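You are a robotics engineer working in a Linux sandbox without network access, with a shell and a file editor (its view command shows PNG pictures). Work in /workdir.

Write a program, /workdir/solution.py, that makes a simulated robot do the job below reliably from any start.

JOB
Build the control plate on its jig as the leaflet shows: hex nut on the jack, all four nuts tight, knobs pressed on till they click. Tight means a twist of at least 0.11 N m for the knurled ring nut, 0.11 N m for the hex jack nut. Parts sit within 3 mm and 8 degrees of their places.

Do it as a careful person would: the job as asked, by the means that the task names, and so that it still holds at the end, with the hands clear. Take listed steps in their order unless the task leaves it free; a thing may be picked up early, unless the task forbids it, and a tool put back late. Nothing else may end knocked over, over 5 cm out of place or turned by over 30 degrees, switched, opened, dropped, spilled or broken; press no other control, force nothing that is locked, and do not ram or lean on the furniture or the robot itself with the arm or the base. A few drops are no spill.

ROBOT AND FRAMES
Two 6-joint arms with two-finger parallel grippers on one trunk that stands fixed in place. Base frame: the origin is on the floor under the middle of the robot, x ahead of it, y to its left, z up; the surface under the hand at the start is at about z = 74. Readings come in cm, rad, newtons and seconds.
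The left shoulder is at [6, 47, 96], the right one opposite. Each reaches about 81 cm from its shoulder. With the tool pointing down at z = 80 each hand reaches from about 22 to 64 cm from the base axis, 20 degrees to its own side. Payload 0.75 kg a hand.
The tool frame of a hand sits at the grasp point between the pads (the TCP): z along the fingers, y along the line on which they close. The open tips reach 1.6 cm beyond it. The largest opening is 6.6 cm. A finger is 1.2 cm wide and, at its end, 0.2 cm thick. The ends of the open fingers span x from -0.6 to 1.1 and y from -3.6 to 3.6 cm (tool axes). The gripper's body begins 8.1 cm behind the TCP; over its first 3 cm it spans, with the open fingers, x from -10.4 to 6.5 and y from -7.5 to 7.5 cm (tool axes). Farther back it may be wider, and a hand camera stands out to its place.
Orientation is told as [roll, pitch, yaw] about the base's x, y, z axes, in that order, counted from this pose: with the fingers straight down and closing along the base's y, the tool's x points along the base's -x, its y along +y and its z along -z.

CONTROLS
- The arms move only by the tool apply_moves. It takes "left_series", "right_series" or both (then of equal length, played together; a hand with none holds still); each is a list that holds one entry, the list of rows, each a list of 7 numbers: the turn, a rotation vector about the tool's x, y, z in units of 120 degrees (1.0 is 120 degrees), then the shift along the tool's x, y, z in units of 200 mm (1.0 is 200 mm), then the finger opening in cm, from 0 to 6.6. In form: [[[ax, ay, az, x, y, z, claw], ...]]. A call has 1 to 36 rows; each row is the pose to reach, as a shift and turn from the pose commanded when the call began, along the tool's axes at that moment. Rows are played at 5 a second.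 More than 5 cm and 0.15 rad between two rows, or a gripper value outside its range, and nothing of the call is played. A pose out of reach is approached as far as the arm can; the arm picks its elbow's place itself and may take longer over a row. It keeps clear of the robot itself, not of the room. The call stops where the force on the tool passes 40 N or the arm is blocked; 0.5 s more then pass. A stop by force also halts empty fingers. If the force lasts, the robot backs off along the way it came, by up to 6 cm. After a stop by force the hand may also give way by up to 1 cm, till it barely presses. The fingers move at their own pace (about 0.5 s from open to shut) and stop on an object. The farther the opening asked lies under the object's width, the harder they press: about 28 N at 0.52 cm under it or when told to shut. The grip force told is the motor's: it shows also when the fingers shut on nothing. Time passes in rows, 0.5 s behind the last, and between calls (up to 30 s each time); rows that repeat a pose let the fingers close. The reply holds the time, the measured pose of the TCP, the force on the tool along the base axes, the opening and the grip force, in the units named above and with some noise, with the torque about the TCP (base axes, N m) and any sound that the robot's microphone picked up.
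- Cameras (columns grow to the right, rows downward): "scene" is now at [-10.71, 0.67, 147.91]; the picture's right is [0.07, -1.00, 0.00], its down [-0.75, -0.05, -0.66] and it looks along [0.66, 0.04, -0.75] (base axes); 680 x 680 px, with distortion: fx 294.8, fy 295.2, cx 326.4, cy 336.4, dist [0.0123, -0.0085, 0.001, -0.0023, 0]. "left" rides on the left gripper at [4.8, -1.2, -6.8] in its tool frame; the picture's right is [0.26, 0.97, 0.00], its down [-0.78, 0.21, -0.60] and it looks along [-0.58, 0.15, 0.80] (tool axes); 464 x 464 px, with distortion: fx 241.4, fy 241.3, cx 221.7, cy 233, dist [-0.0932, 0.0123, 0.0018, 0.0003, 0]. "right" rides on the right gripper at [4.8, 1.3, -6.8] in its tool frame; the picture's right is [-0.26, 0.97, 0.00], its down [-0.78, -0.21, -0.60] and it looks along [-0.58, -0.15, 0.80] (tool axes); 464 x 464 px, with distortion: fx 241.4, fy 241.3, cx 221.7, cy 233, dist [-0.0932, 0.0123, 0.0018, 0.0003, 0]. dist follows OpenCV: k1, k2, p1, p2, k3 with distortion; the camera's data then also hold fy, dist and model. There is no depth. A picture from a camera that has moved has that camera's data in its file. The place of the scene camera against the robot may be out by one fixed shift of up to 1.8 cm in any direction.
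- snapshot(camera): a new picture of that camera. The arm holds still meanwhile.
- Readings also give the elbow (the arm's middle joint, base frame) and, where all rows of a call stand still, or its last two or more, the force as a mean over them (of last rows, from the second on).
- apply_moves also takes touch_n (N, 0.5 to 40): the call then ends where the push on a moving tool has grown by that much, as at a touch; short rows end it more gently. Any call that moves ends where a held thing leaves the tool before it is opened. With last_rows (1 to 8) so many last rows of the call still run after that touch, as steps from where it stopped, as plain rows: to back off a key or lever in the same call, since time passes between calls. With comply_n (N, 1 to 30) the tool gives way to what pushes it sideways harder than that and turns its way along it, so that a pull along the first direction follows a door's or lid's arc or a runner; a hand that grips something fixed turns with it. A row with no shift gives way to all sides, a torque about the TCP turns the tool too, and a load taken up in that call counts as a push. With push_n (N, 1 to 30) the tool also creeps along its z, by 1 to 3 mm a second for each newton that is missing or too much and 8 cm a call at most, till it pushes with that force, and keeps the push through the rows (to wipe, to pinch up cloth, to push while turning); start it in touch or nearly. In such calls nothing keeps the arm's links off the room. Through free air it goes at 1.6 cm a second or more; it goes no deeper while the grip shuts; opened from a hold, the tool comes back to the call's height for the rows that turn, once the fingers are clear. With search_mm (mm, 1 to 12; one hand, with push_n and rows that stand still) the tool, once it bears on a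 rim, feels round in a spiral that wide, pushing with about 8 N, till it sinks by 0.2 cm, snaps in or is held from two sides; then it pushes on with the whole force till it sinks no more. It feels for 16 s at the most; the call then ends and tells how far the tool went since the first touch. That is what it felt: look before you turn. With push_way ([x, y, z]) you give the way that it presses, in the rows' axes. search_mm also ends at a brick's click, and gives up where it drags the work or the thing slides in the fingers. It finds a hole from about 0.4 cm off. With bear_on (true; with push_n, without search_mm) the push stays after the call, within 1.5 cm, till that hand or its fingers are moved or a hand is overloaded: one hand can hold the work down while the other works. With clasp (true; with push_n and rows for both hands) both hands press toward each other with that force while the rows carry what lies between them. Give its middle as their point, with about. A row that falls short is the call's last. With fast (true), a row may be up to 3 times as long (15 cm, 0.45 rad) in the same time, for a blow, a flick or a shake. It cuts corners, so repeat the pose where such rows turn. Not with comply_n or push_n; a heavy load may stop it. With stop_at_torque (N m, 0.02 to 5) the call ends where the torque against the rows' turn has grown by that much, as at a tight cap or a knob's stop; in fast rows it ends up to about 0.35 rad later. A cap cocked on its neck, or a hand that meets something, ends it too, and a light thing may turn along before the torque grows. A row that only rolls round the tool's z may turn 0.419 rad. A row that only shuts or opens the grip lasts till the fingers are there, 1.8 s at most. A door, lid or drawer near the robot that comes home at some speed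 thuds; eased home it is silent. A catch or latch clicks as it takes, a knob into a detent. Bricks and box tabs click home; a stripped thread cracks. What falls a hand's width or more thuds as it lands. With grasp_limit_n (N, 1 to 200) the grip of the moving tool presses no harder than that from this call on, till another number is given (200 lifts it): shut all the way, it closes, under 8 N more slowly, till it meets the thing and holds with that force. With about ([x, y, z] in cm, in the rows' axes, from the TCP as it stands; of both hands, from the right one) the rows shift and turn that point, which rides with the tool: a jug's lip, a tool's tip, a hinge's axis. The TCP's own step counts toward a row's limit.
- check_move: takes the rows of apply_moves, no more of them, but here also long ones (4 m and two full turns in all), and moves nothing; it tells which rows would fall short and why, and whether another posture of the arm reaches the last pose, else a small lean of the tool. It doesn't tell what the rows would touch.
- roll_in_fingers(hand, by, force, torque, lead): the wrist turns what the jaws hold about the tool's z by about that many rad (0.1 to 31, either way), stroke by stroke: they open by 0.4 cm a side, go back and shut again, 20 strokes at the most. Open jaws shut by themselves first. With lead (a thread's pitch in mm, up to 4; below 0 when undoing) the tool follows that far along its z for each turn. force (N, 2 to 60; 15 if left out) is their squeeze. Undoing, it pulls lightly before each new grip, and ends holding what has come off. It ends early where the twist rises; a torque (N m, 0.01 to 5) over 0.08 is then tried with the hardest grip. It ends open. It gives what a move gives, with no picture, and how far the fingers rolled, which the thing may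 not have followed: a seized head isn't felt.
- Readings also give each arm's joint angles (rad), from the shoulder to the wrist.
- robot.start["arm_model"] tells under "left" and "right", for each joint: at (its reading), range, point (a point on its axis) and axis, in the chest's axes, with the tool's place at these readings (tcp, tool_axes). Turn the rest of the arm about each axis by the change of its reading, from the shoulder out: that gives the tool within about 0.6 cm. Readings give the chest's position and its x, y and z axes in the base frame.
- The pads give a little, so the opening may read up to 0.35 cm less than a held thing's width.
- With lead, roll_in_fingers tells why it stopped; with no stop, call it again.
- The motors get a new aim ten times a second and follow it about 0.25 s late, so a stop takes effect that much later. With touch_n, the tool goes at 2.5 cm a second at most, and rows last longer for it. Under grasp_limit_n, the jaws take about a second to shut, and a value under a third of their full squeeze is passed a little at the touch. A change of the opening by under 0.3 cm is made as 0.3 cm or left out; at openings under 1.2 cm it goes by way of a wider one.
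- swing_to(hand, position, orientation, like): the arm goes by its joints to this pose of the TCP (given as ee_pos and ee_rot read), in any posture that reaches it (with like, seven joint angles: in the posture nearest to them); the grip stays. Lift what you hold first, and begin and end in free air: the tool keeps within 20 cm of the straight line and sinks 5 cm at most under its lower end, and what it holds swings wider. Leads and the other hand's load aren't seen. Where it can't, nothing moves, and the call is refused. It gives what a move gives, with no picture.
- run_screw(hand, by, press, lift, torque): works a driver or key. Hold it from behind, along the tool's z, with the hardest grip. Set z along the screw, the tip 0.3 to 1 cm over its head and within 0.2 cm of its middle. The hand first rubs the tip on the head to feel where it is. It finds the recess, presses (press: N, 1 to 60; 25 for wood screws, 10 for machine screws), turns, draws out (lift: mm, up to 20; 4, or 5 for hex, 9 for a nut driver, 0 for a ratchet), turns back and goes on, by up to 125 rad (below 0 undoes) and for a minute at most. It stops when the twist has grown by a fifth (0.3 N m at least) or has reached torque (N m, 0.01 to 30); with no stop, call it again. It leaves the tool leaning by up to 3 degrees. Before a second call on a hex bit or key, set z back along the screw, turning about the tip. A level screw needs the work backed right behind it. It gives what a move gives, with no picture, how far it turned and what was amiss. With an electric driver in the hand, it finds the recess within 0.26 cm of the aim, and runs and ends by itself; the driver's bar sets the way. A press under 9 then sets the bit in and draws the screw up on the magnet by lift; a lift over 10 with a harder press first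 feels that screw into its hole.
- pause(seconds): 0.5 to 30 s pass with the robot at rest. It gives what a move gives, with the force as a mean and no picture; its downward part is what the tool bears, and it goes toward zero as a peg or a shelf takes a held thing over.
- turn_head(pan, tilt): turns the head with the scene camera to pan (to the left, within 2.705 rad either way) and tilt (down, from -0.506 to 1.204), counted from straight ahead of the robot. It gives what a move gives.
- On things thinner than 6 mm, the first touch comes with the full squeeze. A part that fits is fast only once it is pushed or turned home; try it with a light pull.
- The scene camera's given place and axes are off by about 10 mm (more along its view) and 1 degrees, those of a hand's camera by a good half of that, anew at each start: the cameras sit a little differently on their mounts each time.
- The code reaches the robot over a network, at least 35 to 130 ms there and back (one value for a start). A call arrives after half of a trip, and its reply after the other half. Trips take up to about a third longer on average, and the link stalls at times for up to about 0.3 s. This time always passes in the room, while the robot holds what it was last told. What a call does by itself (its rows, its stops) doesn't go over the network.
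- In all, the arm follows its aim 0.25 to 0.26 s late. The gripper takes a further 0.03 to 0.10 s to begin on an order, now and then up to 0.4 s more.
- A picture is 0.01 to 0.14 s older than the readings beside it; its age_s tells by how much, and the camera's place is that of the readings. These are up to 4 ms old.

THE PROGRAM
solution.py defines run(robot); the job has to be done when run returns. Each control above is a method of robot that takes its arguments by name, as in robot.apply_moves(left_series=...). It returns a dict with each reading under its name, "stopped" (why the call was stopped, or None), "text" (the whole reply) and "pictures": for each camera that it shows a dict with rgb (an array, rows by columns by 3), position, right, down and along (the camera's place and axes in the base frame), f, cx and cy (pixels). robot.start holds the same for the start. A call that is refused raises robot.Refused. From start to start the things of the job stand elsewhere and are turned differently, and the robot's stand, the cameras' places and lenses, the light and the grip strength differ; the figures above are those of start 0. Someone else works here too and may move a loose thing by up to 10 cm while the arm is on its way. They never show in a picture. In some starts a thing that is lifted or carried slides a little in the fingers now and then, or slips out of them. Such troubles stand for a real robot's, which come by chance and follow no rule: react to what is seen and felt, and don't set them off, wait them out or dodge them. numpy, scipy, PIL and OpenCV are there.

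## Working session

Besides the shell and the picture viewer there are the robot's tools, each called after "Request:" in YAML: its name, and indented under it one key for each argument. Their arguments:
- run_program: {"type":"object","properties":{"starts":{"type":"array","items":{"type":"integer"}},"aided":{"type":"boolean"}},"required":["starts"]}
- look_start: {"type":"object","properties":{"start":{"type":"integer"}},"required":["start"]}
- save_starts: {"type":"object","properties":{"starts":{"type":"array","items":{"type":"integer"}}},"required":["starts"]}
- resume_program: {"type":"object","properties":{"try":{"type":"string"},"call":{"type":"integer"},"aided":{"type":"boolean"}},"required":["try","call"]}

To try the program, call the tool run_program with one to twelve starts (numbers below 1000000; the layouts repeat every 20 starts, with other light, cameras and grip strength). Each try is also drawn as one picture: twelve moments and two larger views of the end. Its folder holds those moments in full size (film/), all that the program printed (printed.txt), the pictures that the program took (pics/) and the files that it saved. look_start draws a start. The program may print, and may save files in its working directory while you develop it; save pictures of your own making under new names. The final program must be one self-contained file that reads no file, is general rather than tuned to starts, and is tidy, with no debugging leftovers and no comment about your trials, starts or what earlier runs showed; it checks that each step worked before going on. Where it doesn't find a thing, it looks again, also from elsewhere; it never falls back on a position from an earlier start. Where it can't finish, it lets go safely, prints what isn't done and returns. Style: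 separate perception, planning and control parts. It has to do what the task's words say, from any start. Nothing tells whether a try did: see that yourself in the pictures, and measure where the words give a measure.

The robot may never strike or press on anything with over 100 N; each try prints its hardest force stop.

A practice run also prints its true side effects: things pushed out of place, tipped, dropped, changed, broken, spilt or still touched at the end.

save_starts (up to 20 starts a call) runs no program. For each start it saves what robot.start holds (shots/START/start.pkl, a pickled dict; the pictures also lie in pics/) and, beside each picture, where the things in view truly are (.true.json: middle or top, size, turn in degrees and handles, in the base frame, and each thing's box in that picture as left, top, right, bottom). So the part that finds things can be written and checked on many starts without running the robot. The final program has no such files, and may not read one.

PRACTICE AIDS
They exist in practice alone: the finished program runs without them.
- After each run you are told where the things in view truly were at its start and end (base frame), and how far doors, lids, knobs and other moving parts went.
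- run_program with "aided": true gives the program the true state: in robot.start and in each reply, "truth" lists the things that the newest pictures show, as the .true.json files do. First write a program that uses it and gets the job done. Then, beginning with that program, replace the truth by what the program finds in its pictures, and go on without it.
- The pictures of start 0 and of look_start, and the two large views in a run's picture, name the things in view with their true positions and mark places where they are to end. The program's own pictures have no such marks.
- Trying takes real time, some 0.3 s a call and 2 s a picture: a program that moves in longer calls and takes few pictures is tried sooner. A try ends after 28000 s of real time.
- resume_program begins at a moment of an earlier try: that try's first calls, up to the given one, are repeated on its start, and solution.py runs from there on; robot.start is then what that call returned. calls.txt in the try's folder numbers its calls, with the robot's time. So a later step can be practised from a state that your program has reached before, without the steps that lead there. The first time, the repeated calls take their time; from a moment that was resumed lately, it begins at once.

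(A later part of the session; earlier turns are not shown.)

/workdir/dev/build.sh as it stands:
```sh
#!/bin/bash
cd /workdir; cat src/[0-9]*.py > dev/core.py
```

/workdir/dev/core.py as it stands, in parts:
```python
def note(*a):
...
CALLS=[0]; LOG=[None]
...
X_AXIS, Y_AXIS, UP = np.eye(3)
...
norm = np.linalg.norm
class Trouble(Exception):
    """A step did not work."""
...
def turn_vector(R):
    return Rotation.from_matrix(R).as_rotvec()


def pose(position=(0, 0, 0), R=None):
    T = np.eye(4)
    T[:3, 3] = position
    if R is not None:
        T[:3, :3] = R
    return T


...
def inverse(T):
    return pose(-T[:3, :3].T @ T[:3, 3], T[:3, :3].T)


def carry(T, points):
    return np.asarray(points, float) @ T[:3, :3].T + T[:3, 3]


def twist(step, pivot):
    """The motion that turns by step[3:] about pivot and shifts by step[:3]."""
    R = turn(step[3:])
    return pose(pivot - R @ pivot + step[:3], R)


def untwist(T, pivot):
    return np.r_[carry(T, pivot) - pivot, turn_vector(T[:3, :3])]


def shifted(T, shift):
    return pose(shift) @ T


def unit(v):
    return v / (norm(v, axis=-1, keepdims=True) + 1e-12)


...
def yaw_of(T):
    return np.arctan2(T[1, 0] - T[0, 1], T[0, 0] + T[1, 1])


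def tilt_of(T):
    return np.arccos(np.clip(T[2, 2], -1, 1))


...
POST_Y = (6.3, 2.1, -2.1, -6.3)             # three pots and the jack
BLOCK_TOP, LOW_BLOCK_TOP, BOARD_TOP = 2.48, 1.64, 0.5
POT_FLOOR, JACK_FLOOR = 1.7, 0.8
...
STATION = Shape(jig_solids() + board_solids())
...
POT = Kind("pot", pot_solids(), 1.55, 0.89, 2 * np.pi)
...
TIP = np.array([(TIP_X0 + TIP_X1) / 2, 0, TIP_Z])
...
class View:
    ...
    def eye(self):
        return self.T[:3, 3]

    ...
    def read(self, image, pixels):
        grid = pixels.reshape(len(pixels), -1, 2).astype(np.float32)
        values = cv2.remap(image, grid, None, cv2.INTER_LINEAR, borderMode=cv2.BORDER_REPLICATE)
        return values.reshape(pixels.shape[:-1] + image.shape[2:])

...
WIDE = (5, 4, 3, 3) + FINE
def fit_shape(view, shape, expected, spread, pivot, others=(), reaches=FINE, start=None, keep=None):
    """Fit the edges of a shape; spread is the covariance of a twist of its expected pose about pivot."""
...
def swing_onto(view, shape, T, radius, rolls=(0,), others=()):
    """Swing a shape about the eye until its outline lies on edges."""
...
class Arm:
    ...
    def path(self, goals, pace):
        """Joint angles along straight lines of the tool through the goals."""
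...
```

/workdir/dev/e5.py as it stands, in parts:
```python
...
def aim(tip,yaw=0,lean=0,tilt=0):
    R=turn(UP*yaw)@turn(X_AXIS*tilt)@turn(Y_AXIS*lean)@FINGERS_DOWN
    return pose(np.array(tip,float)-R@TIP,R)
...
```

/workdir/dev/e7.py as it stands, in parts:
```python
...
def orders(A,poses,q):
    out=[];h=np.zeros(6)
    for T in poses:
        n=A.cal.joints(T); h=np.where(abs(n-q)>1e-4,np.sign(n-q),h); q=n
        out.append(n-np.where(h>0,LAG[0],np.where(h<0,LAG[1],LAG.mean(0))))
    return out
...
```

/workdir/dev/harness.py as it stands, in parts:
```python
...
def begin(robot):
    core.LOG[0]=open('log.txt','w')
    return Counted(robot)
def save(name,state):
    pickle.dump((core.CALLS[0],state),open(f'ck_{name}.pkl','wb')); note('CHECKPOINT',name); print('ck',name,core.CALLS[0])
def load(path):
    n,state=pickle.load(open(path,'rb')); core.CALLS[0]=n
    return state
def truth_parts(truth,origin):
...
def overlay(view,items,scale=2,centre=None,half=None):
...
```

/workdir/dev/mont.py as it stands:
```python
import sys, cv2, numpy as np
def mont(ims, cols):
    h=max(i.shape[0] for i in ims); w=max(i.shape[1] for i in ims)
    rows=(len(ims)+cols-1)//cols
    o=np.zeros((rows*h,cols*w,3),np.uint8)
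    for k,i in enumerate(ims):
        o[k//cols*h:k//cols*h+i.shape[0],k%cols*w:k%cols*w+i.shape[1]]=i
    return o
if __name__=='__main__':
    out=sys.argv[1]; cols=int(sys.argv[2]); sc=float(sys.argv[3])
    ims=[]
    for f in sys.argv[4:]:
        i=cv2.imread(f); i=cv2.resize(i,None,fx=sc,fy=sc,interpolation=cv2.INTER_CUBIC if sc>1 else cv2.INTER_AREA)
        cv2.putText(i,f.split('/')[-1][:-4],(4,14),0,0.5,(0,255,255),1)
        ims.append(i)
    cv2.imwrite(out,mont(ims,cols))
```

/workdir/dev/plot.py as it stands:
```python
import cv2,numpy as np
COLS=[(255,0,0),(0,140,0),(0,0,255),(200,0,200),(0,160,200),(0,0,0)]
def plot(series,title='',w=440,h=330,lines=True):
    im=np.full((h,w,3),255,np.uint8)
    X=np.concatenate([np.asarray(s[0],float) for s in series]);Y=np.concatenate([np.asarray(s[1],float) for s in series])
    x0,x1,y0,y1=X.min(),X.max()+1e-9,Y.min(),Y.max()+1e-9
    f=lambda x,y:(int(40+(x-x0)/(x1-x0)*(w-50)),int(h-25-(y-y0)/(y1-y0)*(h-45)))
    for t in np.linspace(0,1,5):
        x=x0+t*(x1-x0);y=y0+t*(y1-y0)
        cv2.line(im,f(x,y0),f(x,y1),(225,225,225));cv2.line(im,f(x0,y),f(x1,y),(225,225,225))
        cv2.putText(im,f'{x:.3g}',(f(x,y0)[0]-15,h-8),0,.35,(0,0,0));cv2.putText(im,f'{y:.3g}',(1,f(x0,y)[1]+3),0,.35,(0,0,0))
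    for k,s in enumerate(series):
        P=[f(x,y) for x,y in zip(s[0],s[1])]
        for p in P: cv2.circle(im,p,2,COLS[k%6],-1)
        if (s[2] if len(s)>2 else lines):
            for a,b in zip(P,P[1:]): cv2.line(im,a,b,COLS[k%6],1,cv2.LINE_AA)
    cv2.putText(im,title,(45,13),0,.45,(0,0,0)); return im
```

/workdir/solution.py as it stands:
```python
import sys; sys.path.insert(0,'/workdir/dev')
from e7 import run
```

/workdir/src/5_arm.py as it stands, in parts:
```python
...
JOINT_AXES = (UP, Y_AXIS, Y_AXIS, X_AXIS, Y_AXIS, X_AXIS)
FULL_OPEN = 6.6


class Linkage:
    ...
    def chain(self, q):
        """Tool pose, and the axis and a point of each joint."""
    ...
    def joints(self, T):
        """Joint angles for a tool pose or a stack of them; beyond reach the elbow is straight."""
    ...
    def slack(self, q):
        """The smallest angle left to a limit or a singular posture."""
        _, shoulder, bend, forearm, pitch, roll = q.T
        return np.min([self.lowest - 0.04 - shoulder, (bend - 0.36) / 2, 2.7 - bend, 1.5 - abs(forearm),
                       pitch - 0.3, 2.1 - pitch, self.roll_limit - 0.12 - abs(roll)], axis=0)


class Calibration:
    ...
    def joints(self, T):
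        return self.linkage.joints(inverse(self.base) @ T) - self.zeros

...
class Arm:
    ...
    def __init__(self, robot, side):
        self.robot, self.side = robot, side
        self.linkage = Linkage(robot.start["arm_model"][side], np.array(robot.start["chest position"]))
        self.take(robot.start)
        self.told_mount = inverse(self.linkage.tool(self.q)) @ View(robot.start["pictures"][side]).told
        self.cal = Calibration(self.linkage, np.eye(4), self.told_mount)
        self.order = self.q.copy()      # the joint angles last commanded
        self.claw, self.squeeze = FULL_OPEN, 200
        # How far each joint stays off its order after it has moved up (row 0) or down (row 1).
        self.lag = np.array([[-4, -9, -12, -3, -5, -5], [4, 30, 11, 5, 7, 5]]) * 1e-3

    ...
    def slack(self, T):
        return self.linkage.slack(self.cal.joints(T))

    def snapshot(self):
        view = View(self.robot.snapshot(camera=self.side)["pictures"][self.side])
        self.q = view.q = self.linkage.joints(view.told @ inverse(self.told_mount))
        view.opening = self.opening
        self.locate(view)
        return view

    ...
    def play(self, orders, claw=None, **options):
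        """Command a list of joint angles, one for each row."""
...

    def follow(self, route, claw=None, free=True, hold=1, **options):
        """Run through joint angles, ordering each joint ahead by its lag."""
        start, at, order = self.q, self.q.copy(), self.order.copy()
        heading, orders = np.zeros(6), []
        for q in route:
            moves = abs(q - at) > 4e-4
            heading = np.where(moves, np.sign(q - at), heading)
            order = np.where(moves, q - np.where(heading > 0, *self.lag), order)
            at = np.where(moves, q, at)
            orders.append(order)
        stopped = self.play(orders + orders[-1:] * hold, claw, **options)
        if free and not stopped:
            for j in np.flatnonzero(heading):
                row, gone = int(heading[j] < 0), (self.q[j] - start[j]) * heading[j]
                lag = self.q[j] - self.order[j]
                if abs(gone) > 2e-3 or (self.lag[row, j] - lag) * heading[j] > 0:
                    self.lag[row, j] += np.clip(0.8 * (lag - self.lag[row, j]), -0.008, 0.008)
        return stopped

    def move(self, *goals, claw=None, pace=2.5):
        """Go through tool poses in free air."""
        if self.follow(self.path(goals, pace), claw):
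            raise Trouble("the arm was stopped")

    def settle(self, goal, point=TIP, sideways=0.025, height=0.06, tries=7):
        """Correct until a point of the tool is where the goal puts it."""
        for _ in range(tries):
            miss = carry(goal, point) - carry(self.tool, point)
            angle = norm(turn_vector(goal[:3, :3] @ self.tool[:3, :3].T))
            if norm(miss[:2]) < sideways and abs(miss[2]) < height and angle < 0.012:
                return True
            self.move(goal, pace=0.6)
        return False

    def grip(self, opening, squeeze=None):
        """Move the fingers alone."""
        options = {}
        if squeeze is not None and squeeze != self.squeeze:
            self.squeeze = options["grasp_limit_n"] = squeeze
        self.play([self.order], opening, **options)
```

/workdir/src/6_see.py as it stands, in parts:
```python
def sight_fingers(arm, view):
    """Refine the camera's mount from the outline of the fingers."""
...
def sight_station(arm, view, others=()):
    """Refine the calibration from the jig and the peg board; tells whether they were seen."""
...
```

Request:
resume_program:
  try: "008_start15"
  call: 25

```text
start 15: the program ran to its end; ended at 296 s after 154 calls; force stops 0; side effects: none; picture: runs/010_start15/film.png
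truly, at the start (base frame, cm): control pot middle [32.2, 4.2, 75.6], turned -60.0 degrees; control pot middle [28.6, -13.4, 75.6], turned -144.0 degrees; control pot middle [34.3, -6.5, 75.6], turned 109.0 degrees; jack socket middle [34.2, 20.1, 75.5], turned 22.0 degrees; bare control plate middle [52.0, -10.0, 75.8], turned -90.0 degrees; brass washer middle [37.4, -25.9, 75.7], turned 90.0 degrees; brass washer middle [41.8, -25.9, 75.7], turned 90.0 degrees; brass washer middle [46.2, -25.9, 75.7], turned 90.0 degrees; brass washer middle [50.6, -25.9, 75.7], turned 90.0 degrees; knurled ring nut middle [37.4, -31.5, 75.8], turned 90.0 degrees; knurled ring nut middle [41.8, -31.5, 75.8], turned 90.0 degrees; knurled ring nut middle [46.2, -31.5, 75.8], turned 90.0 degrees; hex jack nut middle [50.6, -31.5, 75.8], turned 90.0 degrees; cream dome knob middle [31.4, -0.3, 74.9], turned -91.0 degrees; cream dome knob middle [39.6, 9.7, 74.9], turned -68.0 degrees; cream dome knob middle [25.0, 5.8, 74.9], turned -26.0 degrees
truly, at the end (base frame, cm): control pot middle [32.2, 4.2, 75.6], turned -60.0 degrees; control pot middle [28.6, -13.4, 75.6], turned -144.0 degrees; control pot middle [34.3, -6.5, 75.6], turned 109.0 degrees; jack socket middle [34.2, 20.1, 75.5], turned 22.0 degrees; bare control plate middle [52.0, -10.0, 75.8], turned -90.0 degrees; brass washer middle [37.4, -25.9, 75.7], turned 90.0 degrees; brass washer middle [41.8, -25.9, 75.7], turned 90.0 degrees; brass washer middle [46.2, -25.9, 75.7], turned 90.0 degrees; brass washer middle [50.6, -25.9, 75.7], turned 90.0 degrees; knurled ring nut middle [37.4, -31.5, 75.8], turned 90.0 degrees; knurled ring nut middle [41.8, -31.5, 75.8], turned 90.0 degrees; knurled ring nut middle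 [46.2, -31.5, 75.8], turned 90.0 degrees; hex jack nut middle [50.6, -31.5, 75.8], turned 90.0 degrees; cream dome knob middle [31.4, -0.3, 74.9], turned -91.0 degrees; cream dome knob middle [39.6, 9.7, 74.9], turned -68.0 degrees; cream dome knob middle [25.0, 5.8, 74.9], turned -26.0 degrees
```

```bash
cd /workdir; cat runs/010_start15/log.txt
```

```text
[179] 0 lat rms [0.927 1.217 1.035 1.139 0.964 0.998 1.285] z [0.876 0.669 0.542 0.914 0.764 0.777 1.177]
[179] 1 lat rms [1.316 0.82  0.697 0.957 0.987 0.799 0.842] z [0.777 1.153 0.732 0.866 1.012 0.482 0.752]
[179] 2 lat rms [1.369 1.004 1.517 0.857 0.658 0.797 0.799] z [1.377 1.116 1.085 1.212 0.79  0.582 0.408]
```

```bash
cd /workdir; cat > dev/e8.py <<'E'
from harness import *
from e5 import aim
from e7 import orders
def run(robot):
    robot=begin(robot)
    arms,origin=load('/workdir/runs/008_start15/ck_cal.pkl')
    for a in arms.values(): a.robot=robot
    A=arms['right']
    tip=np.array([0,0,5.]); G=aim(tip,.8); A.move(shifted(G,UP*2))
    r=unit(np.r_[(tip+origin-[6,-47,0])[:2],0]); t=np.cross(UP,r); B=np.array([r,t,UP])
    def rec(tag): note(tag,B@(carry(A.tool,TIP)-tip)*10,(A.q-A.order)*1e3,np.array(A.reply['right_joint angles']))
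    for hold in (1,5):
      for i in range(6):
        far=UP*1.0+t*.4
        o=orders(A,[shifted(G,far*s) for s in [1,1,1,.67,.33,0]],A.cal.joints(G))
        A.play(o+o[-1:]*hold); rec('same%d'%hold)
    log={}
    for name,d in (('down',-UP),('tan',-t),('rad',r),('tan+',t),('rad-',-r)):
        o=orders(A,[shifted(G,far*s-d*.5) for s in [1,1,1]]+[shifted(G,-d*s) for s in (.5,.5,.25,0)],A.cal.joints(G)); A.play(o)
        o0=A.order.copy(); q0=A.cal.joints(G); L=[]
        for i in range(20):
            A.play([o0+A.cal.joints(shifted(G,d*.025*i))-q0]); L.append(np.r_[B@(carry(A.tool,TIP)-tip)*10,A.reply['right_joint angles']])
        log[name]=np.array(L)
    pickle.dump(log,open('log.pkl','wb'))
E
sed -i 's/e7/e8/' solution.py
```

```text
(no output)
```

Request:
resume_program:
  try: "008_start15"
  call: 25

```text
start 15: the program ran to its end; ended at 159 s after 118 calls; force stops 0; side effects: none; picture: runs/011_start15/film.png
truly, at the start (base frame, cm): control pot middle [32.2, 4.2, 75.6], turned -60.0 degrees; control pot middle [28.6, -13.4, 75.6], turned -144.0 degrees; control pot middle [34.3, -6.5, 75.6], turned 109.0 degrees; jack socket middle [34.2, 20.1, 75.5], turned 22.0 degrees; bare control plate middle [52.0, -10.0, 75.8], turned -90.0 degrees; brass washer middle [37.4, -25.9, 75.7], turned 90.0 degrees; brass washer middle [41.8, -25.9, 75.7], turned 90.0 degrees; brass washer middle [46.2, -25.9, 75.7], turned 90.0 degrees; brass washer middle [50.6, -25.9, 75.7], turned 90.0 degrees; knurled ring nut middle [37.4, -31.5, 75.8], turned 90.0 degrees; knurled ring nut middle [41.8, -31.5, 75.8], turned 90.0 degrees; knurled ring nut middle [46.2, -31.5, 75.8], turned 90.0 degrees; hex jack nut middle [50.6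, -31.5, 75.8], turned 90.0 degrees; cream dome knob middle [31.4, -0.3, 74.9], turned -91.0 degrees; cream dome knob middle [39.6, 9.7, 74.9], turned -68.0 degrees; cream dome knob middle [25.0, 5.8, 74.9], turned -26.0 degrees
truly, at the end (base frame, cm): control pot middle [32.2, 4.2, 75.6], turned -60.0 degrees; control pot middle [28.6, -13.4, 75.6], turned -144.0 degrees; control pot middle [34.3, -6.5, 75.6], turned 109.0 degrees; jack socket middle [34.2, 20.1, 75.5], turned 22.0 degrees; bare control plate middle [52.0, -10.0, 75.8], turned -90.0 degrees; brass washer middle [37.4, -25.9, 75.7], turned 90.0 degrees; brass washer middle [41.8, -25.9, 75.7], turned 90.0 degrees; knurled ring nut middle [37.4, -31.5, 75.8], turned 90.0 degrees; knurled ring nut middle [41.8, -31.5, 75.8], turned 90.0 degrees; knurled ring nut middle [46.2, -31.5, 75.8], turned 90.0 degrees; hex jack nut middle [50.6, -31.5, 75.8], turned 90.0 degrees; cream dome knob middle [31.4, -0.3, 74.9], turned -91.0 degrees; cream dome knob middle [39.6, 9.7, 74.9], turned -68.0 degrees; cream dome knob middle [25.0, 5.8, 74.9], turned -26.0 degrees; control plate leaflet middle [68.7, -8.2, 87.3], turned -86.0 degrees; red pickup middle [28.5, 27.5, 75.0], turned -87.0 degrees
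```

```bash
cd /workdir; cat runs/011_start15/log.txt; cat > dev/t9.py <<'E'
import sys,pickle; sys.path.insert(0,'/workdir/dev')
from core import *
from plot import plot; from mont import mont
log=pickle.load(open('runs/011_start15/log.pkl','rb')); ims=[]
x=np.arange(20)*.25
for n,L in log.items(): ims.append(plot([(x,L[:,k]) for k in range(3)],n,300,260))
for n,L in log.items(): ims.append(plot([(x,(L[:,k]-L[0,k])*1e3) for k in (3,4,6,7,8,9)],n,300,260))
cv2.imwrite('v/m.png',mont(ims,5))
E
python3 dev/t9.py
```

```text
[27] same1 [-0.623  0.707 -0.891] [ 2.803 -2.242 -8.931 -7.108  8.377  9.62 ] [ 0.834  0.712  0.     1.36  -0.01   1.056  0.04 ]
[28] same1 [ 0.373 -0.141  0.258] [ 1.65  -5.85  -6.484 -8.508  2.55   7.214] [ 0.834  0.709  0.     1.361 -0.012  1.052  0.038]
[29] same1 [0.822 0.361 0.188] [  2.142  -1.599 -14.301  -7.188  10.089   7.981] [ 0.834  0.712  0.     1.354 -0.01   1.058  0.038]
[30] same1 [0.305 0.171 0.095] [  1.756  -2.392 -12.417  -7.143   9.994   7.574] [ 0.834  0.712  0.     1.354 -0.01   1.059  0.038]
[31] same1 [ 0.439 -0.317  0.56 ] [ 0.43  -6.217 -6.934 -6.172  3.28   4.828] [ 0.833  0.709  0.     1.361 -0.01   1.052  0.037]
[32] same1 [ 0.481 -0.059  0.145] [ 1.413 -6.704 -4.445 -7.446 -0.674  6.48 ] [ 0.833  0.709  0.     1.361 -0.01   1.051  0.037]
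[33] same5 [ 0.554  0.856 -0.14 ] [ 3.203 -4.601 -7.362 -7.396  2.156  8.218] [ 0.834  0.71   0.     1.36  -0.01   1.052  0.038]
[34] same5 [0.412 0.335 0.379] [  2.981  -3.845 -10.734  -9.534   7.847   8.994] [ 0.834  0.71   0.     1.358 -0.012  1.058  0.038]
[35] same5 [0.416 0.288 0.308] [  2.385  -1.004 -15.846  -8.179  14.068   7.67 ] [ 0.834  0.712  0.     1.354 -0.012  1.063  0.038]
[36] same5 [0.538 0.35  0.187] [  2.558  -2.467 -12.632  -8.329   9.322   7.964] [ 0.834  0.71   0.     1.358 -0.012  1.058  0.038]
[37] same5 [0.359 0.31  0.074] [ 2.084 -4.223 -8.874 -7.317  5.297  9.031] [ 0.834  0.71   0.     1.36  -0.01   1.054  0.038]
[38] same5 [ 0.158  0.04  -0.206] [  1.496  -2.34  -11.378  -7.163   8.91    8.334] [ 0.834  0.712  0.     1.356 -0.01   1.059  0.038]
```

View /workdir/v/m.png

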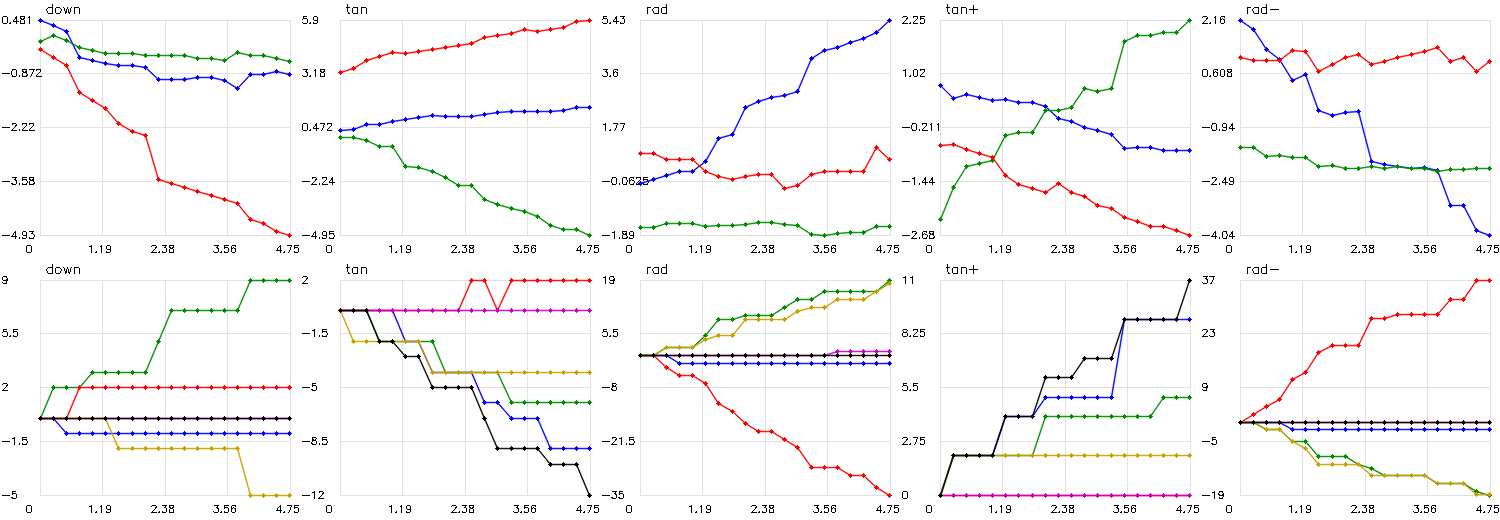

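```bash
cd /workdir; python3 - <<'E'
s=open('src/5_arm.py').read()
i=s.index('    def follow(self')
new='''    def follow(self, route, claw=None, free=True, hold=1, **options):
        """Run through joint angles, ordering each joint ahead by its lag."""
        start, at, order = self.q, self.q.copy(), self.order.copy()
        heading, orders = np.zeros(6), []
        for q in route:
            moves = abs(q - at) > 6e-4
            heading = np.where(moves, np.sign(q - at), heading)
            order = np.where(moves, q - np.where(heading > 0, *self.lag), order)
            at = np.where(moves, q, at)
            orders.append(order)
        stopped = self.play(orders + orders[-1:] * hold, claw, **options)
        if free and not stopped:
            for j in np.flatnonzero(heading):
                row, gone = int(heading[j] < 0), (self.q[j] - start[j]) * heading[j]
                lag = self.q[j] - self.order[j]
                if abs(gone) > 2e-3 or (self.lag[row, j] - lag) * heading[j] > 0:
                    self.lag[row, j] += np.clip(LEARNING[j] * (lag - self.lag[row, j]), -0.005, 0.005)
        return stopped

    def move(self, *goals, claw=None, pace=2.5):
        """Go through tool poses in free air."""
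        if self.follow(self.path(goals, pace), claw):
            raise Trouble("the arm was stopped")

    def steps(self, shift, spin=np.zeros(3), point=TIP):
        """The joint steps that shift a point of the tool and turn the tool about it."""
        tool = self.tool
        return self.cal.joints(twist(np.r_[shift, spin], carry(tool, point)) @ tool) - self.q

    def nudge(self, shift, point=TIP):
        """Shift the tool a little, leaving its turn as it is."""
        step, count = self.steps(shift, point=point), int(norm(shift) / 0.25) + 1
        if self.follow([self.q + step * (k + 1) / count for k in range(count)]):
            raise Trouble("the arm was stopped")

    def settle(self, goal, point=TIP, sideways=0.05, height=0.06, tries=6):
        """Correct until a point of the tool is where the goal puts it."""
        for _ in range(tries):
            miss = carry(goal, point) - carry(self.tool, point)
            if norm(turn_vector(goal[:3, :3] @ self.tool[:3, :3].T)) > 0.02 or norm(miss) > 0.8:
                self.move(goal, pace=0.6)
            elif norm(miss[:2]) > sideways or abs(miss[2]) > height:
                self.nudge(miss, point)
            else:
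                return True
        return False

    def grip(self, opening, squeeze=None):
        """Move the fingers alone."""
        options = {}
        if squeeze is not None and squeeze != self.squeeze:
            self.squeeze = options["grasp_limit_n"] = squeeze
        self.play([self.order], opening, **options)
'''
s=s[:i]+new
s=s.replace("FULL_OPEN = 6.6\n","FULL_OPEN = 6.6\nLEARNING = (0.4, 0.6, 0.3, 0.3, 0.3, 0.3)\n")
s=s.replace("[[-4, -9, -12, -3, -5, -5], [4, 30, 11, 5, 7, 5]]","[[-2, -5, -9, -3, -2, -3], [2, 32, 4, 3, 6, 3]]")
open('src/5_arm.py','w').write(s)
E
bash dev/build.sh
cat > dev/e9.py <<'E'
from harness import *
from e5 import aim
N=[0]
def show(v,items,centre,tag):
    N[0]+=1; im=overlay(v,items,3,centre,70); cv2.putText(im,f'{core.CALLS[0]} {tag}',(4,16),0,.55,(0,255,255),2); cv2.imwrite(f'o{N[0]:03d}.png',im)
def spread(xy,z,tilt,yaw): return np.diag(np.square([xy,xy,z,tilt,tilt,yaw]))
def fitp(v,kind,T,S,others=(),wide=False):
    st=swing_onto(v,kind.shape,T,14) if wide else None
    f=fit_shape(v,kind.shape,T,S,carry(T,kind.shape.middle*[0,0,1]),others,WIDE,st)
    return f
def pick(A,kind,T,yaw,lean=0,squeeze=200,z=None):
    h=kind.grip_height if z is None else z
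    G=aim(T[:3,3]+UP*h,yaw,lean); now=carry(A.tool,TIP)
    A.move(shifted(A.tool,UP*max(0,7-now[2])),shifted(G,UP*(7-h-T[2,3])),shifted(G,UP*(kind.height-h+1.2)),claw=kind.grip_width+1.6)
    v=A.snapshot(); sight_fingers(A,v); sight_station(A,v)
    f=fitp(v,kind,T,spread(.3,.01,.002,.1),wide=True); note('seen',f.score,untwist(f.T@inverse(T),T[:3,3])); T=f.T
    G=aim(T[:3,3]+UP*h,yaw,lean)
    A.move(shifted(G,UP*.5),pace=.8); A.settle(G,sideways=.07); note('at',(carry(A.tool,TIP)-carry(G,TIP))*10)
    A.grip(0,squeeze); note('grip',A.opening,A.reply[A.side+'_grasp_force'])
    v=A.snapshot(); sight_station(A,v,[(kind.shape,T)])
    f=fitp(v,kind,T,spread(.1,.02,.01,.05)); note('held',f.score,untwist(f.T@inverse(T),T[:3,3])); show(v,[(kind.shape,f.T,(0,255,0))],T[:3,3]+UP*h,'held')
    return inverse(v.tool)@f.T
def inhand(A,kind,H,tag,others=()):
    v=A.snapshot(); T=v.tool@H; sight_station(A,v,[(kind.shape,T),*others]); T=v.tool@H
    f=fitp(v,kind,T,spread(.05,.03,.02,.02)); note('inhand',f.score,untwist(f.T@inverse(T),T[:3,3]),'at',f.T[:3,3],np.degrees(tilt_of(f.T)),np.degrees(yaw_of(f.T)))
    show(v,[(kind.shape,f.T,(0,255,0)),(STATION,np.eye(4),(255,255,0))],T[:3,3]+UP*kind.grip_height,tag)
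    return inverse(v.tool)@f.T
def wiggle(A,point,radius,depth,turns=3,per=8,spin=0.0):
    r=unit((carry(A.tool,TIP)-carry(A.cal.base,A.linkage.shoulder))*[1,1,0]); t=np.cross(UP,r)
    o0=A.order.copy(); down=A.steps(-UP*.1,point=point)*10; O=[]; n=turns*per
    for k in range(1,n+1):
        a=radius*(.35+.65*k/n)/21.5; ph=2*np.pi*k/per
        O.append(o0+down*depth*k/n+np.array([0,0,0,a*np.sin(ph),a*np.cos(ph),spin*np.sin(ph*.6)]))
    return A.play(O+[o0+down*depth]*2)
def insert(A,kind,H,target,entry,err=(0,0,0)):
    G=target@inverse(H); p=H[:3,3]; rise=entry-target[2,3]
    A.move(shifted(A.tool,UP*5),shifted(G,UP*4),shifted(G,UP*(rise+.7)))
    H=inhand(A,kind,H,'hover'); G=shifted(target@inverse(H),err); p=H[:3,3]
    pos=lambda: ((A.tool@H)[:3,3]-target[:3,3])*10
    A.settle(shifted(G,UP*(rise+.2)),p,height=.1); note('above',pos())
    o0=A.order.copy(); d=A.steps(-UP*.45,point=p)
    A.play([o0+d*s for s in(.33,.66,1,1)]); note('down',pos(),A.force)
    inhand(A,kind,H,'down')
    for i in range(3):
        if pos()[2]/10<rise-.18: break
        wiggle(A,p,.3+.1*i,.12); note('wiggle',pos(),A.force)
    else: return H,False
    for i in range(2):
        o0=A.order.copy(); d=A.steps(-UP*(pos()[2]/10+.15),point=p)
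        A.play([o0+d*s for s in(.33,.66,1,1)]); note('home',pos(),A.force)
    inhand(A,kind,H,'home')
    return H,True
def release(A,kind,T):
    A.grip(A.opening+1.2); A.move(shifted(A.tool,UP*3),pace=.8)
    v=A.snapshot(); sight_station(A,v,[(kind.shape,T)]); f=fitp(v,kind,T,spread(.05,.2,.05,.05),[(STATION,np.eye(4))]); note('final',f.score,untwist(f.T@inverse(T),T[:3,3]))
    show(v,[(kind.shape,f.T,(0,255,0))],T[:3,3]+UP,'final')
def run(robot):
    robot=begin(robot)
    arms,origin=load('/workdir/runs/008_start15/ck_cal.pkl')
    for a in arms.values(): a.robot=robot
    A=arms['right']; A.lag=np.array([[-2, -4, -9, -8, 0, -1], [1, 36, 1, -4, 7, 5]]) * 1e-3
    import json
    P=truth_parts(json.load(open('/workdir/shots/15/pics/000_scene.true.json')),origin)
    pots=[T for k,T in P if k is POT]
    for i,(T,err) in enumerate(zip(pots,[(0,0,0),(.1,0,0),(0,-.15,0)])):
        th=yaw_of(T); yaw=.8+th/2
        H=pick(A,POT,T,yaw)
        target=pose((0,POST_Y[i],POT_FLOOR))
        H,ok=insert(A,POT,H,target,BLOCK_TOP,err); note('OK',ok)
        release(A,POT,target)
        save(f'pot{i}',(arms,origin))
E
sed -i 's/e8/e9/' solution.py; python3 -c "
import json;d=json.load(open('/workdir/shots/15/pics/000_scene.true.json'));print(type(d))"
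```

```text
<class 'dict'>
```

Request:
resume_program:
  try: "008_start15"
  call: 25

```text
start 15: the program crashed; ended at 37 s after 0 calls; force stops 0; side effects: none; picture: runs/012_start15/film.png
truly, at the start (base frame, cm): control pot middle [32.2, 4.2, 75.6], turned -60.0 degrees; control pot middle [28.6, -13.4, 75.6], turned -144.0 degrees; control pot middle [34.3, -6.5, 75.6], turned 109.0 degrees; jack socket middle [34.2, 20.1, 75.5], turned 22.0 degrees; bare control plate middle [52.0, -10.0, 75.8], turned -90.0 degrees; brass washer middle [37.4, -25.9, 75.7], turned 90.0 degrees; brass washer middle [41.8, -25.9, 75.7], turned 90.0 degrees; brass washer middle [46.2, -25.9, 75.7], turned 90.0 degrees; brass washer middle [50.6, -25.9, 75.7], turned 90.0 degrees; knurled ring nut middle [37.4, -31.5, 75.8], turned 90.0 degrees; knurled ring nut middle [41.8, -31.5, 75.8], turned 90.0 degrees; knurled ring nut middle [46.2, -31.5, 75.8], turned 90.0 degrees; hex jack nut middle [50.6, -31.5, 75.8], turned 90.0 degrees; cream dome knob middle [31.4, -0.3, 74.9], turned -91.0 degrees; cream dome knob middle [39.6, 9.7, 74.9], turned -68.0 degrees; cream dome knob middle [25.0, 5.8, 74.9], turned -26.0 degrees
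truly, at the end (base frame, cm): control pot middle [32.2, 4.2, 75.6], turned -60.0 degrees; control pot middle [28.6, -13.4, 75.6], turned -144.0 degrees; control pot middle [34.3, -6.5, 75.6], turned 109.0 degrees; jack socket middle [34.2, 20.1, 75.5], turned 22.0 degrees; bare control plate middle [52.0, -10.0, 75.8], turned -90.0 degrees; brass washer middle [37.4, -25.9, 75.7], turned 90.0 degrees; brass washer middle [41.8, -25.9, 75.7], turned 90.0 degrees; brass washer middle [46.2, -25.9, 75.7], turned 90.0 degrees; brass washer middle [50.6, -25.9, 75.7], turned 90.0 degrees; knurled ring nut middle [37.4, -31.5, 75.8], turned 90.0 degrees; knurled ring nut middle [41.8, -31.5, 75.8], turned 90.0 degrees; knurled ring nut middle [46.2, -31.5, 75.8], turned 90.0 degrees; hex jack nut middle [50.6, -31.5, 75.8], turned 90.0 degrees; cream dome knob middle [31.4, -0.3, 74.9], turned -91.0 degrees; cream dome knob middle [39.6, 9.7, 74.9], turned -68.0 degrees; cream dome knob middle [25.0, 5.8, 74.9], turned -26.0 degrees
Traceback (most recent call last):
  File "/workdir/dev/e9.py", line 63, in run
    P=truth_parts(json.load(open('/workdir/shots/15/pics/000_scene.true.json')),origin)
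  File "/workdir/dev/harness.py", line 30, in truth_parts
    c=np.array(t['centre'])-origin; yaw=deg(t['yaw']+90)
               ~^^^^^^^^^^
TypeError: string indices must be integers, not 'str'
```

```bash
cd /workdir; R=$(ls -d runs/* | tail -1); grep -v station $R/log.txt; python3 dev/mont.py v/m.png 5 0.72 $R/o*.png
```

```text
[ WARN:0@0.009] global loadsave.cpp:275 findDecoder imread_('runs/012_start15/o*.png'): can't open/read file: check file path/integrity
Traceback (most recent call last):
  File "/workdir/dev/mont.py", line 13, in <module>
    i=cv2.imread(f); i=cv2.resize(i,None,fx=sc,fy=sc,interpolation=cv2.INTER_CUBIC if sc>1 else cv2.INTER_AREA)
                       ~~~~~~~~~~^^^^^^^^^^^^^^^^^^^^^^^^^^^^^^^^^^^^^^^^^^^^^^^^^^^^^^^^^^^^^^^^^^^^^^^^^^^^^^
cv2.error: OpenCV(4.12.0) /io/opencv/modules/imgproc/src/resize.cpp:4208: error: (-215:Assertion failed) !ssize.empty() in function 'resize'
```

```bash
cd /workdir; python3 -c "
import json;d=json.load(open('/workdir/shots/15/pics/000_scene.true.json'));print(d.keys())"; sed -i "s/^    out=\[\]$/    out=[]\n    if isinstance(truth,dict): truth=truth['things']/" dev/harness.py
cat > dev/last.sh <<'E'
#!/bin/bash
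# usage: last.sh [cols] [scale] [grep -v pattern]
cd /workdir; R=$(ls -d runs/* | tail -1); echo $R; grep -Ev "${3:-station}" $R/log.txt | cut -c1-220; ls $R/o*.png >/dev/null 2>&1 && python3 dev/mont.py v/m.png ${1:-5} ${2:-0.72} $R/o*.png
E
chmod +x dev/*.sh
```

```text
dict_keys(['time_s', 'things'])
```

Request:
resume_program:
  try: "008_start15"
  call: 25

```text
start 15: the program ran to its end; ended at 151 s after 73 calls; force stops 0; side effects: none; picture: runs/013_start15/film.png
truly, at the start (base frame, cm): control pot middle [32.2, 4.2, 75.6], turned -60.0 degrees; control pot middle [28.6, -13.4, 75.6], turned -144.0 degrees; control pot middle [34.3, -6.5, 75.6], turned 109.0 degrees; jack socket middle [34.2, 20.1, 75.5], turned 22.0 degrees; bare control plate middle [52.0, -10.0, 75.8], turned -90.0 degrees; brass washer middle [37.4, -25.9, 75.7], turned 90.0 degrees; brass washer middle [41.8, -25.9, 75.7], turned 90.0 degrees; brass washer middle [46.2, -25.9, 75.7], turned 90.0 degrees; brass washer middle [50.6, -25.9, 75.7], turned 90.0 degrees; knurled ring nut middle [37.4, -31.5, 75.8], turned 90.0 degrees; knurled ring nut middle [41.8, -31.5, 75.8], turned 90.0 degrees; knurled ring nut middle [46.2, -31.5, 75.8], turned 90.0 degrees; hex jack nut middle [50.6, -31.5, 75.8], turned 90.0 degrees; cream dome knob middle [31.4, -0.3, 74.9], turned -91.0 degrees; cream dome knob middle [39.6, 9.7, 74.9], turned -68.0 degrees; cream dome knob middle [25.0, 5.8, 74.9], turned -26.0 degrees
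truly, at the end (base frame, cm): control pot middle [39.4, -3.7, 77.4], turned -91.0 degrees; control pot middle [39.4, -8.0, 77.6], turned -79.0 degrees; control pot middle [39.4, -12.1, 77.4], turned -90.0 degrees; jack socket middle [34.2, 20.1, 75.5], turned 22.0 degrees; bare control plate middle [52.0, -10.0, 75.8], turned -90.0 degrees; brass washer middle [37.4, -25.9, 75.7], turned 90.0 degrees; brass washer middle [41.8, -25.9, 75.7], turned 90.0 degrees; knurled ring nut middle [37.4, -31.5, 75.8], turned 90.0 degrees; knurled ring nut middle [41.8, -31.5, 75.8], turned 90.0 degrees; knurled ring nut middle [46.2, -31.5, 75.8], turned 90.0 degrees; hex jack nut middle [50.6, -31.5, 75.8], turned 90.0 degrees; cream dome knob middle [31.4, -0.3, 74.9], turned -91.0 degrees; cream dome knob middle [39.6, 9.7, 74.9], turned -68.0 degrees; cream dome knob middle [25.0, 5.8, 74.9], turned -26.0 degrees; control plate leaflet middle [68.7, -8.2, 87.3], turned -86.0 degrees; red pickup middle [28.5, 27.5, 75.0], turned -87.0 degrees
ck pot0 50
ck pot1 75
ck pot2 98
```

```bash
cd /workdir; dev/last.sh
```

```text
runs/013_start15
[27] seen 0.661 [-0.051 -0.011  0.001  0.     0.    -0.002]
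[34] at [-0.006 -1.126 -3.587]
[35] grip 1.460 25.700
[36] held 0.662 [ 0.123 -0.018  0.013 -0.006 -0.003 -0.02 ]
[38] inhand 0.730 [-0.001  0.019  0.008  0.022 -0.005  0.003] at [0.027 6.217 3.461] 1.504 0.078
[41] above [-0.445 -0.2    9.134]
[42] down [-0.123  0.21   6.925] [-3.1 -3.9  2.7]
[43] inhand 0.728 [ 0.006 -0.002  0.016 -0.007 -0.008  0.002] at [0.051 6.256 2.394] 0.874 0.158
[44] wiggle [1.295 1.541 4.346] [2.8 4.4 4.8]
[45] home [1.613 2.117 4.033] [-2.4 -1.1  6.4]
[46] home [2.752 2.465 3.089] [ 1.   0.5 14.1]
[47] inhand 0.265 [-0.025 -0.026 -0.003  0.029  0.009 -0.059] at [0.299 6.479 2.02 ] 1.914 -3.048
[47] OK True
[50] final 0.759 [ 0.051  0.041  0.097  0.007 -0.01  -0.012]
[50] CHECKPOINT pot0
[52] seen 0.645 [ 0.035 -0.033 -0.001 -0.    -0.    -0.002]
[59] at [-0.298  0.545  0.151]
[60] grip 0.710 26.400
[61] held 0.656 [ 0.034 -0.023  0.002 -0.004 -0.005 -0.005]
[63] inhand 0.767 [ 0.002  0.03  -0.004  0.019 -0.006 -0.023] at [0.078 2.092 3.007] 1.175 -1.115
[67] above [0.696 0.344 9.251]
[68] down [ 1.215  1.103 10.137] [-0.1  0.7 -3.1]
[69] inhand 0.776 [ 0.008 -0.001  0.002  0.002 -0.006 -0.004] at [0.248 2.134 2.721] 0.369 -0.056
[70] wiggle [ 2.809  1.427 11.316] [-2.1 -2.3 -2.4]
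[71] wiggle [ 3.596  4.255 12.643] [ 2.6  2.7 -1.9]
[72] wiggle [ 3.126  2.98  13.284] [-1.4 -0.7 -0.8]
[72] OK False
[75] final 0.473 [ 0.082  0.151  0.096  0.073 -0.018  0.048]
[75] CHECKPOINT pot1
[77] seen 0.695 [-0.033  0.02  -0.001 -0.     0.    -0.007]
[80] at [-0.429 -0.357 -0.218]
[81] grip 0.750 26.000
[82] held 0.596 [ 0.014 -0.043 -0.003 -0.013  0.009  0.001]
[85] inhand 0.702 [-0.005  0.028 -0.002  0.016  0.     0.01 ] at [ 0.167 -1.945  3.206] 0.917 0.516
[89] above [ 0.125 -1.333  9.755]
[90] down [ 0.193 -1.697  7.864] [-6.5 -6.4  5.5]
[91] inhand 0.673 [ 0.003  0.006  0.003  0.005 -0.002  0.   ] at [ 0.236 -2.244  2.493] 0.383 0.031
[92] wiggle [-1.846 -0.171  4.36 ] [-4.4 -3.9  1.2]
[93] home [-1.349  0.221  1.458] [-5.5 -3.2  4.3]
[94] home [-1.102  0.35   1.35 ] [-7.4 -5.9  9.5]
[95] inhand 0.662 [-0.008  0.021 -0.003  0.018  0.01  -0.004] at [ 0.087 -2.049  1.824] 0.937 0.116
[95] OK True
[98] final 0.737 [ 0.056  0.009  0.12  -0.009  0.003 -0.004]
[98] CHECKPOINT pot2
```

View /workdir/v/m.png

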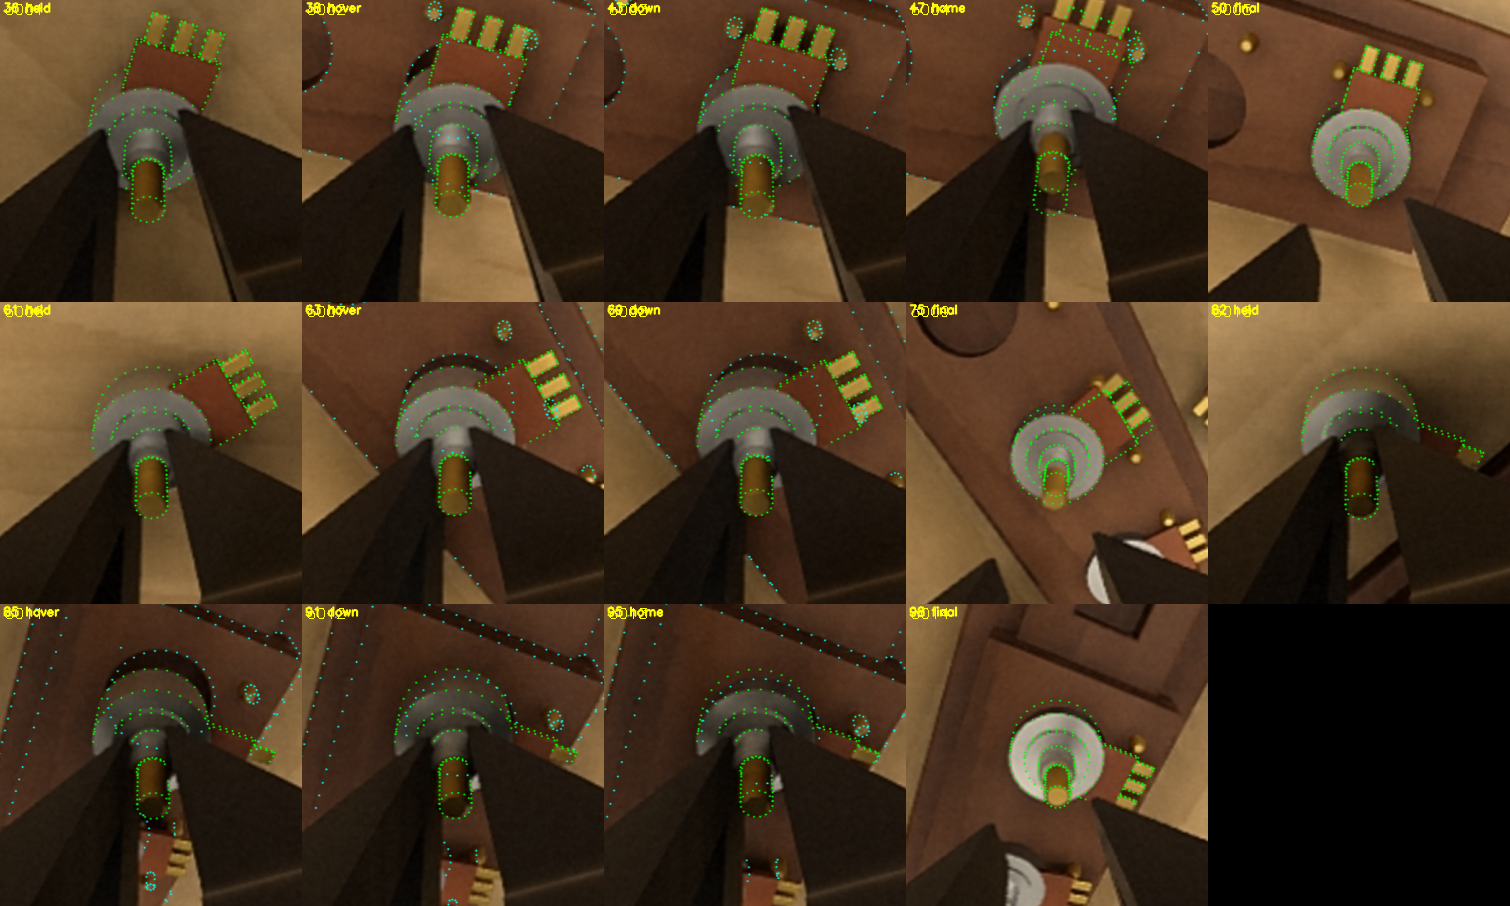

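```bash
cd /workdir; cat > dev/e10.py <<'E'
from harness import *
from e5 import aim
class Fine:
    def __init__(s,A,frac):
        s.A=A; s.band=(A.lag[1]-A.lag[0]).clip(.002,1)*frac; s.x=None
    def reset(s,heading): s.x=np.where(heading>0,s.band,0.)   # x = band: engaged for positive
    def nudge(s,shift,mode):
        A=s.A
        if mode==0: d=A.steps(shift)
        else:
            T,ax,pt=A.linkage.chain(A.q+A.cal.zeros); J=(np.cross(ax,carry(T,TIP)-pt)@A.cal.base[:3,:3].T).T
            use={1:[0,1,4],2:[3,1,4]}[mode]; d=np.zeros(6); d[use]=np.linalg.solve(J[:,use],shift)
        if d[1]<0 and shift[2]<.1: d[1]=0
        take=np.where(d>4e-4,s.band-s.x,np.where(d<-4e-4,-s.x,0)); s.x=s.x+take
        o=A.order+take; n=int(norm(shift)/.2)+1
        A.play([o+d*(k+1)/n for k in range(n)]+[o+d])
def run(robot):
    robot=begin(robot)
    arms,origin=load('/workdir/runs/008_start15/ck_cal.pkl')
    for a in arms.values(): a.robot=robot
    A=arms['right']; A.lag=np.array([[-2, -4, -9, -8, 0, -1], [1, 36, 1, -4, 7, 5]]) * 1e-3
    rng=np.random.default_rng(0); res={}
    for k in range(9):
        tip=np.array([rng.uniform(-8,8),rng.uniform(-20,8),5]); yaw=rng.uniform(-.5,1.5)
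        G=aim(tip,yaw)
        if A.slack(G)<.03: continue
        for mode,f in ((0,0),(0,.7),(1,.7),(2,.7)):
            A.move(shifted(G,UP*3+np.r_[rng.normal(size=2),0])); qa=A.q.copy(); A.move(shifted(G,UP*1.0),pace=.7)
            F=Fine(A,np.array([f,.9,f,f,f,0])); F.reset(A.q-qa); E=[(carry(A.tool,TIP)-tip-UP)*10]
            for h in(.7,.5,.35,.2,.1,0):
                F.nudge(tip+UP*h-carry(A.tool,TIP),mode); E.append((carry(A.tool,TIP)-tip-UP*h)*10)
            res.setdefault((mode,f),[]).append(E)
        note(tip,A.q,A.lag*1e3)
    for m,E in res.items():
        E=np.array(E); note(m,'lat rms',np.sqrt((E[...,:2]**2).sum(-1).mean(0)),'z',np.sqrt((E[...,2]**2).mean(0)))
E
sed -i 's/e9/e10/' solution.py
```

```text
(no output)
```

Request:
resume_program:
  try: "008_start15"
  call: 25

```text
start 15: the program ran to its end; ended at 358 s after 256 calls; force stops 0; side effects: none; picture: runs/014_start15/film.png
truly, at the start (base frame, cm): control pot middle [32.2, 4.2, 75.6], turned -60.0 degrees; control pot middle [28.6, -13.4, 75.6], turned -144.0 degrees; control pot middle [34.3, -6.5, 75.6], turned 109.0 degrees; jack socket middle [34.2, 20.1, 75.5], turned 22.0 degrees; bare control plate middle [52.0, -10.0, 75.8], turned -90.0 degrees; brass washer middle [37.4, -25.9, 75.7], turned 90.0 degrees; brass washer middle [41.8, -25.9, 75.7], turned 90.0 degrees; brass washer middle [46.2, -25.9, 75.7], turned 90.0 degrees; brass washer middle [50.6, -25.9, 75.7], turned 90.0 degrees; knurled ring nut middle [37.4, -31.5, 75.8], turned 90.0 degrees; knurled ring nut middle [41.8, -31.5, 75.8], turned 90.0 degrees; knurled ring nut middle [46.2, -31.5, 75.8], turned 90.0 degrees; hex jack nut middle [50.6, -31.5, 75.8], turned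 90.0 degrees; cream dome knob middle [31.4, -0.3, 74.9], turned -91.0 degrees; cream dome knob middle [39.6, 9.7, 74.9], turned -68.0 degrees; cream dome knob middle [25.0, 5.8, 74.9], turned -26.0 degrees
truly, at the end (base frame, cm): control pot middle [32.2, 4.2, 75.6], turned -60.0 degrees; control pot middle [28.6, -13.4, 75.6], turned -144.0 degrees; control pot middle [34.3, -6.5, 75.6], turned 109.0 degrees; jack socket middle [34.2, 20.1, 75.5], turned 22.0 degrees; bare control plate middle [52.0, -10.0, 75.8], turned -90.0 degrees; brass washer middle [37.4, -25.9, 75.7], turned 90.0 degrees; brass washer middle [41.8, -25.9, 75.7], turned 90.0 degrees; brass washer middle [46.2, -25.9, 75.7], turned 90.0 degrees; brass washer middle [50.6, -25.9, 75.7], turned 90.0 degrees; knurled ring nut middle [37.4, -31.5, 75.8], turned 90.0 degrees; knurled ring nut middle [41.8, -31.5, 75.8], turned 90.0 degrees; knurled ring nut middle [46.2, -31.5, 75.8], turned 90.0 degrees; hex jack nut middle [50.6, -31.5, 75.8], turned 90.0 degrees; cream dome knob middle [31.4, -0.3, 74.9], turned -91.0 degrees; cream dome knob middle [39.6, 9.7, 74.9], turned -68.0 degrees; cream dome knob middle [25.0, 5.8, 74.9], turned -26.0 degrees
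```

```bash
cd /workdir; dev/last.sh
```

```text
runs/014_start15
[57] [  2.191 -12.446   5.   ] [ 0.591 -0.847  1.51  -0.001  0.907  1.01 ] [[-3.408 -8.478 -8.289 -6.235 -1.193 -1.798]
 [ 1.321 29.125  3.665 -0.606  2.564  2.771]]
[89] [-7.956  4.007  5.   ] [ 1.001 -0.723  1.275 -0.004  1.009  1.439] [[-2.482 -4.321 -9.25  -9.785 -1.934  1.415]
 [ 1.929 34.65   4.785 -3.859  7.71   6.634]]
[121] [ 2.73  -1.879  5.   ] [ 0.766 -0.643  1.117 -0.006  1.086  0.036] [[-3.839 -2.87  -8.698 -8.89  -2.512 -4.228]
 [ 1.446 36.962  1.021 -3.343  8.277  4.484]]
[153] [ 3.544 -5.29   5.   ] [ 0.704 -0.702  1.232 -0.017  1.023  0.593] [[ -3.296  -2.184 -11.191  -7.787  -0.972  -3.369]
 [  0.508  38.459   0.769  -2.671   5.494   4.749]]
[185] [-1.734  4.928  5.   ] [ 0.917 -0.572  0.989 -0.02   1.15   0.968] [[ -2.169  -2.784 -10.966  -7.843   0.155  -2.248]
 [  1.38   39.728   0.775  -2.926   5.      5.49 ]]
[217] [-5.596 -7.39   5.   ] [ 0.816 -0.92   1.638 -0.014  0.832 -0.272] [[-2.256 -4.198 -9.99  -7.965 -1.97   0.298]
 [ 2.014 30.508  3.327 -2.926  3.526  8.572]]
[249] [-4.808  6.379  5.   ] [ 0.977 -0.592  1.023  0.001  1.129  0.748] [[ -1.697  -0.588 -10.259 -10.837  -1.892  -1.668]
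 [  1.18   41.032   1.376  -4.316   4.531   5.629]]
[281] [-0.639  1.216  5.   ] [ 0.853 -0.651  1.135 -0.008  1.067  0.363] [[ -2.339  -2.376 -11.255  -9.285   2.173  -2.223]
 [  2.388  40.021   0.11   -5.654   6.818   6.67 ]]
[281] (0, 0) lat rms [1.328 2.057 1.874 1.552 1.218 1.098 1.197] z [0.724 1.416 2.183 1.968 1.545 1.325 0.931]
[281] (0, 0.7) lat rms [1.329 1.001 1.501 1.353 1.059 1.404 0.892] z [1.946 0.673 1.678 1.353 0.532 1.146 1.109]
[281] (1, 0.7) lat rms [0.973 1.23  0.973 1.23  1.151 1.246 1.039] z [1.093 1.246 0.648 1.106 1.187 1.244 0.95 ]
[281] (2, 0.7) lat rms [1.036 1.717 1.028 1.087 0.844 0.763 1.026] z [0.955 0.767 1.117 1.051 0.632 0.543 0.778]
```

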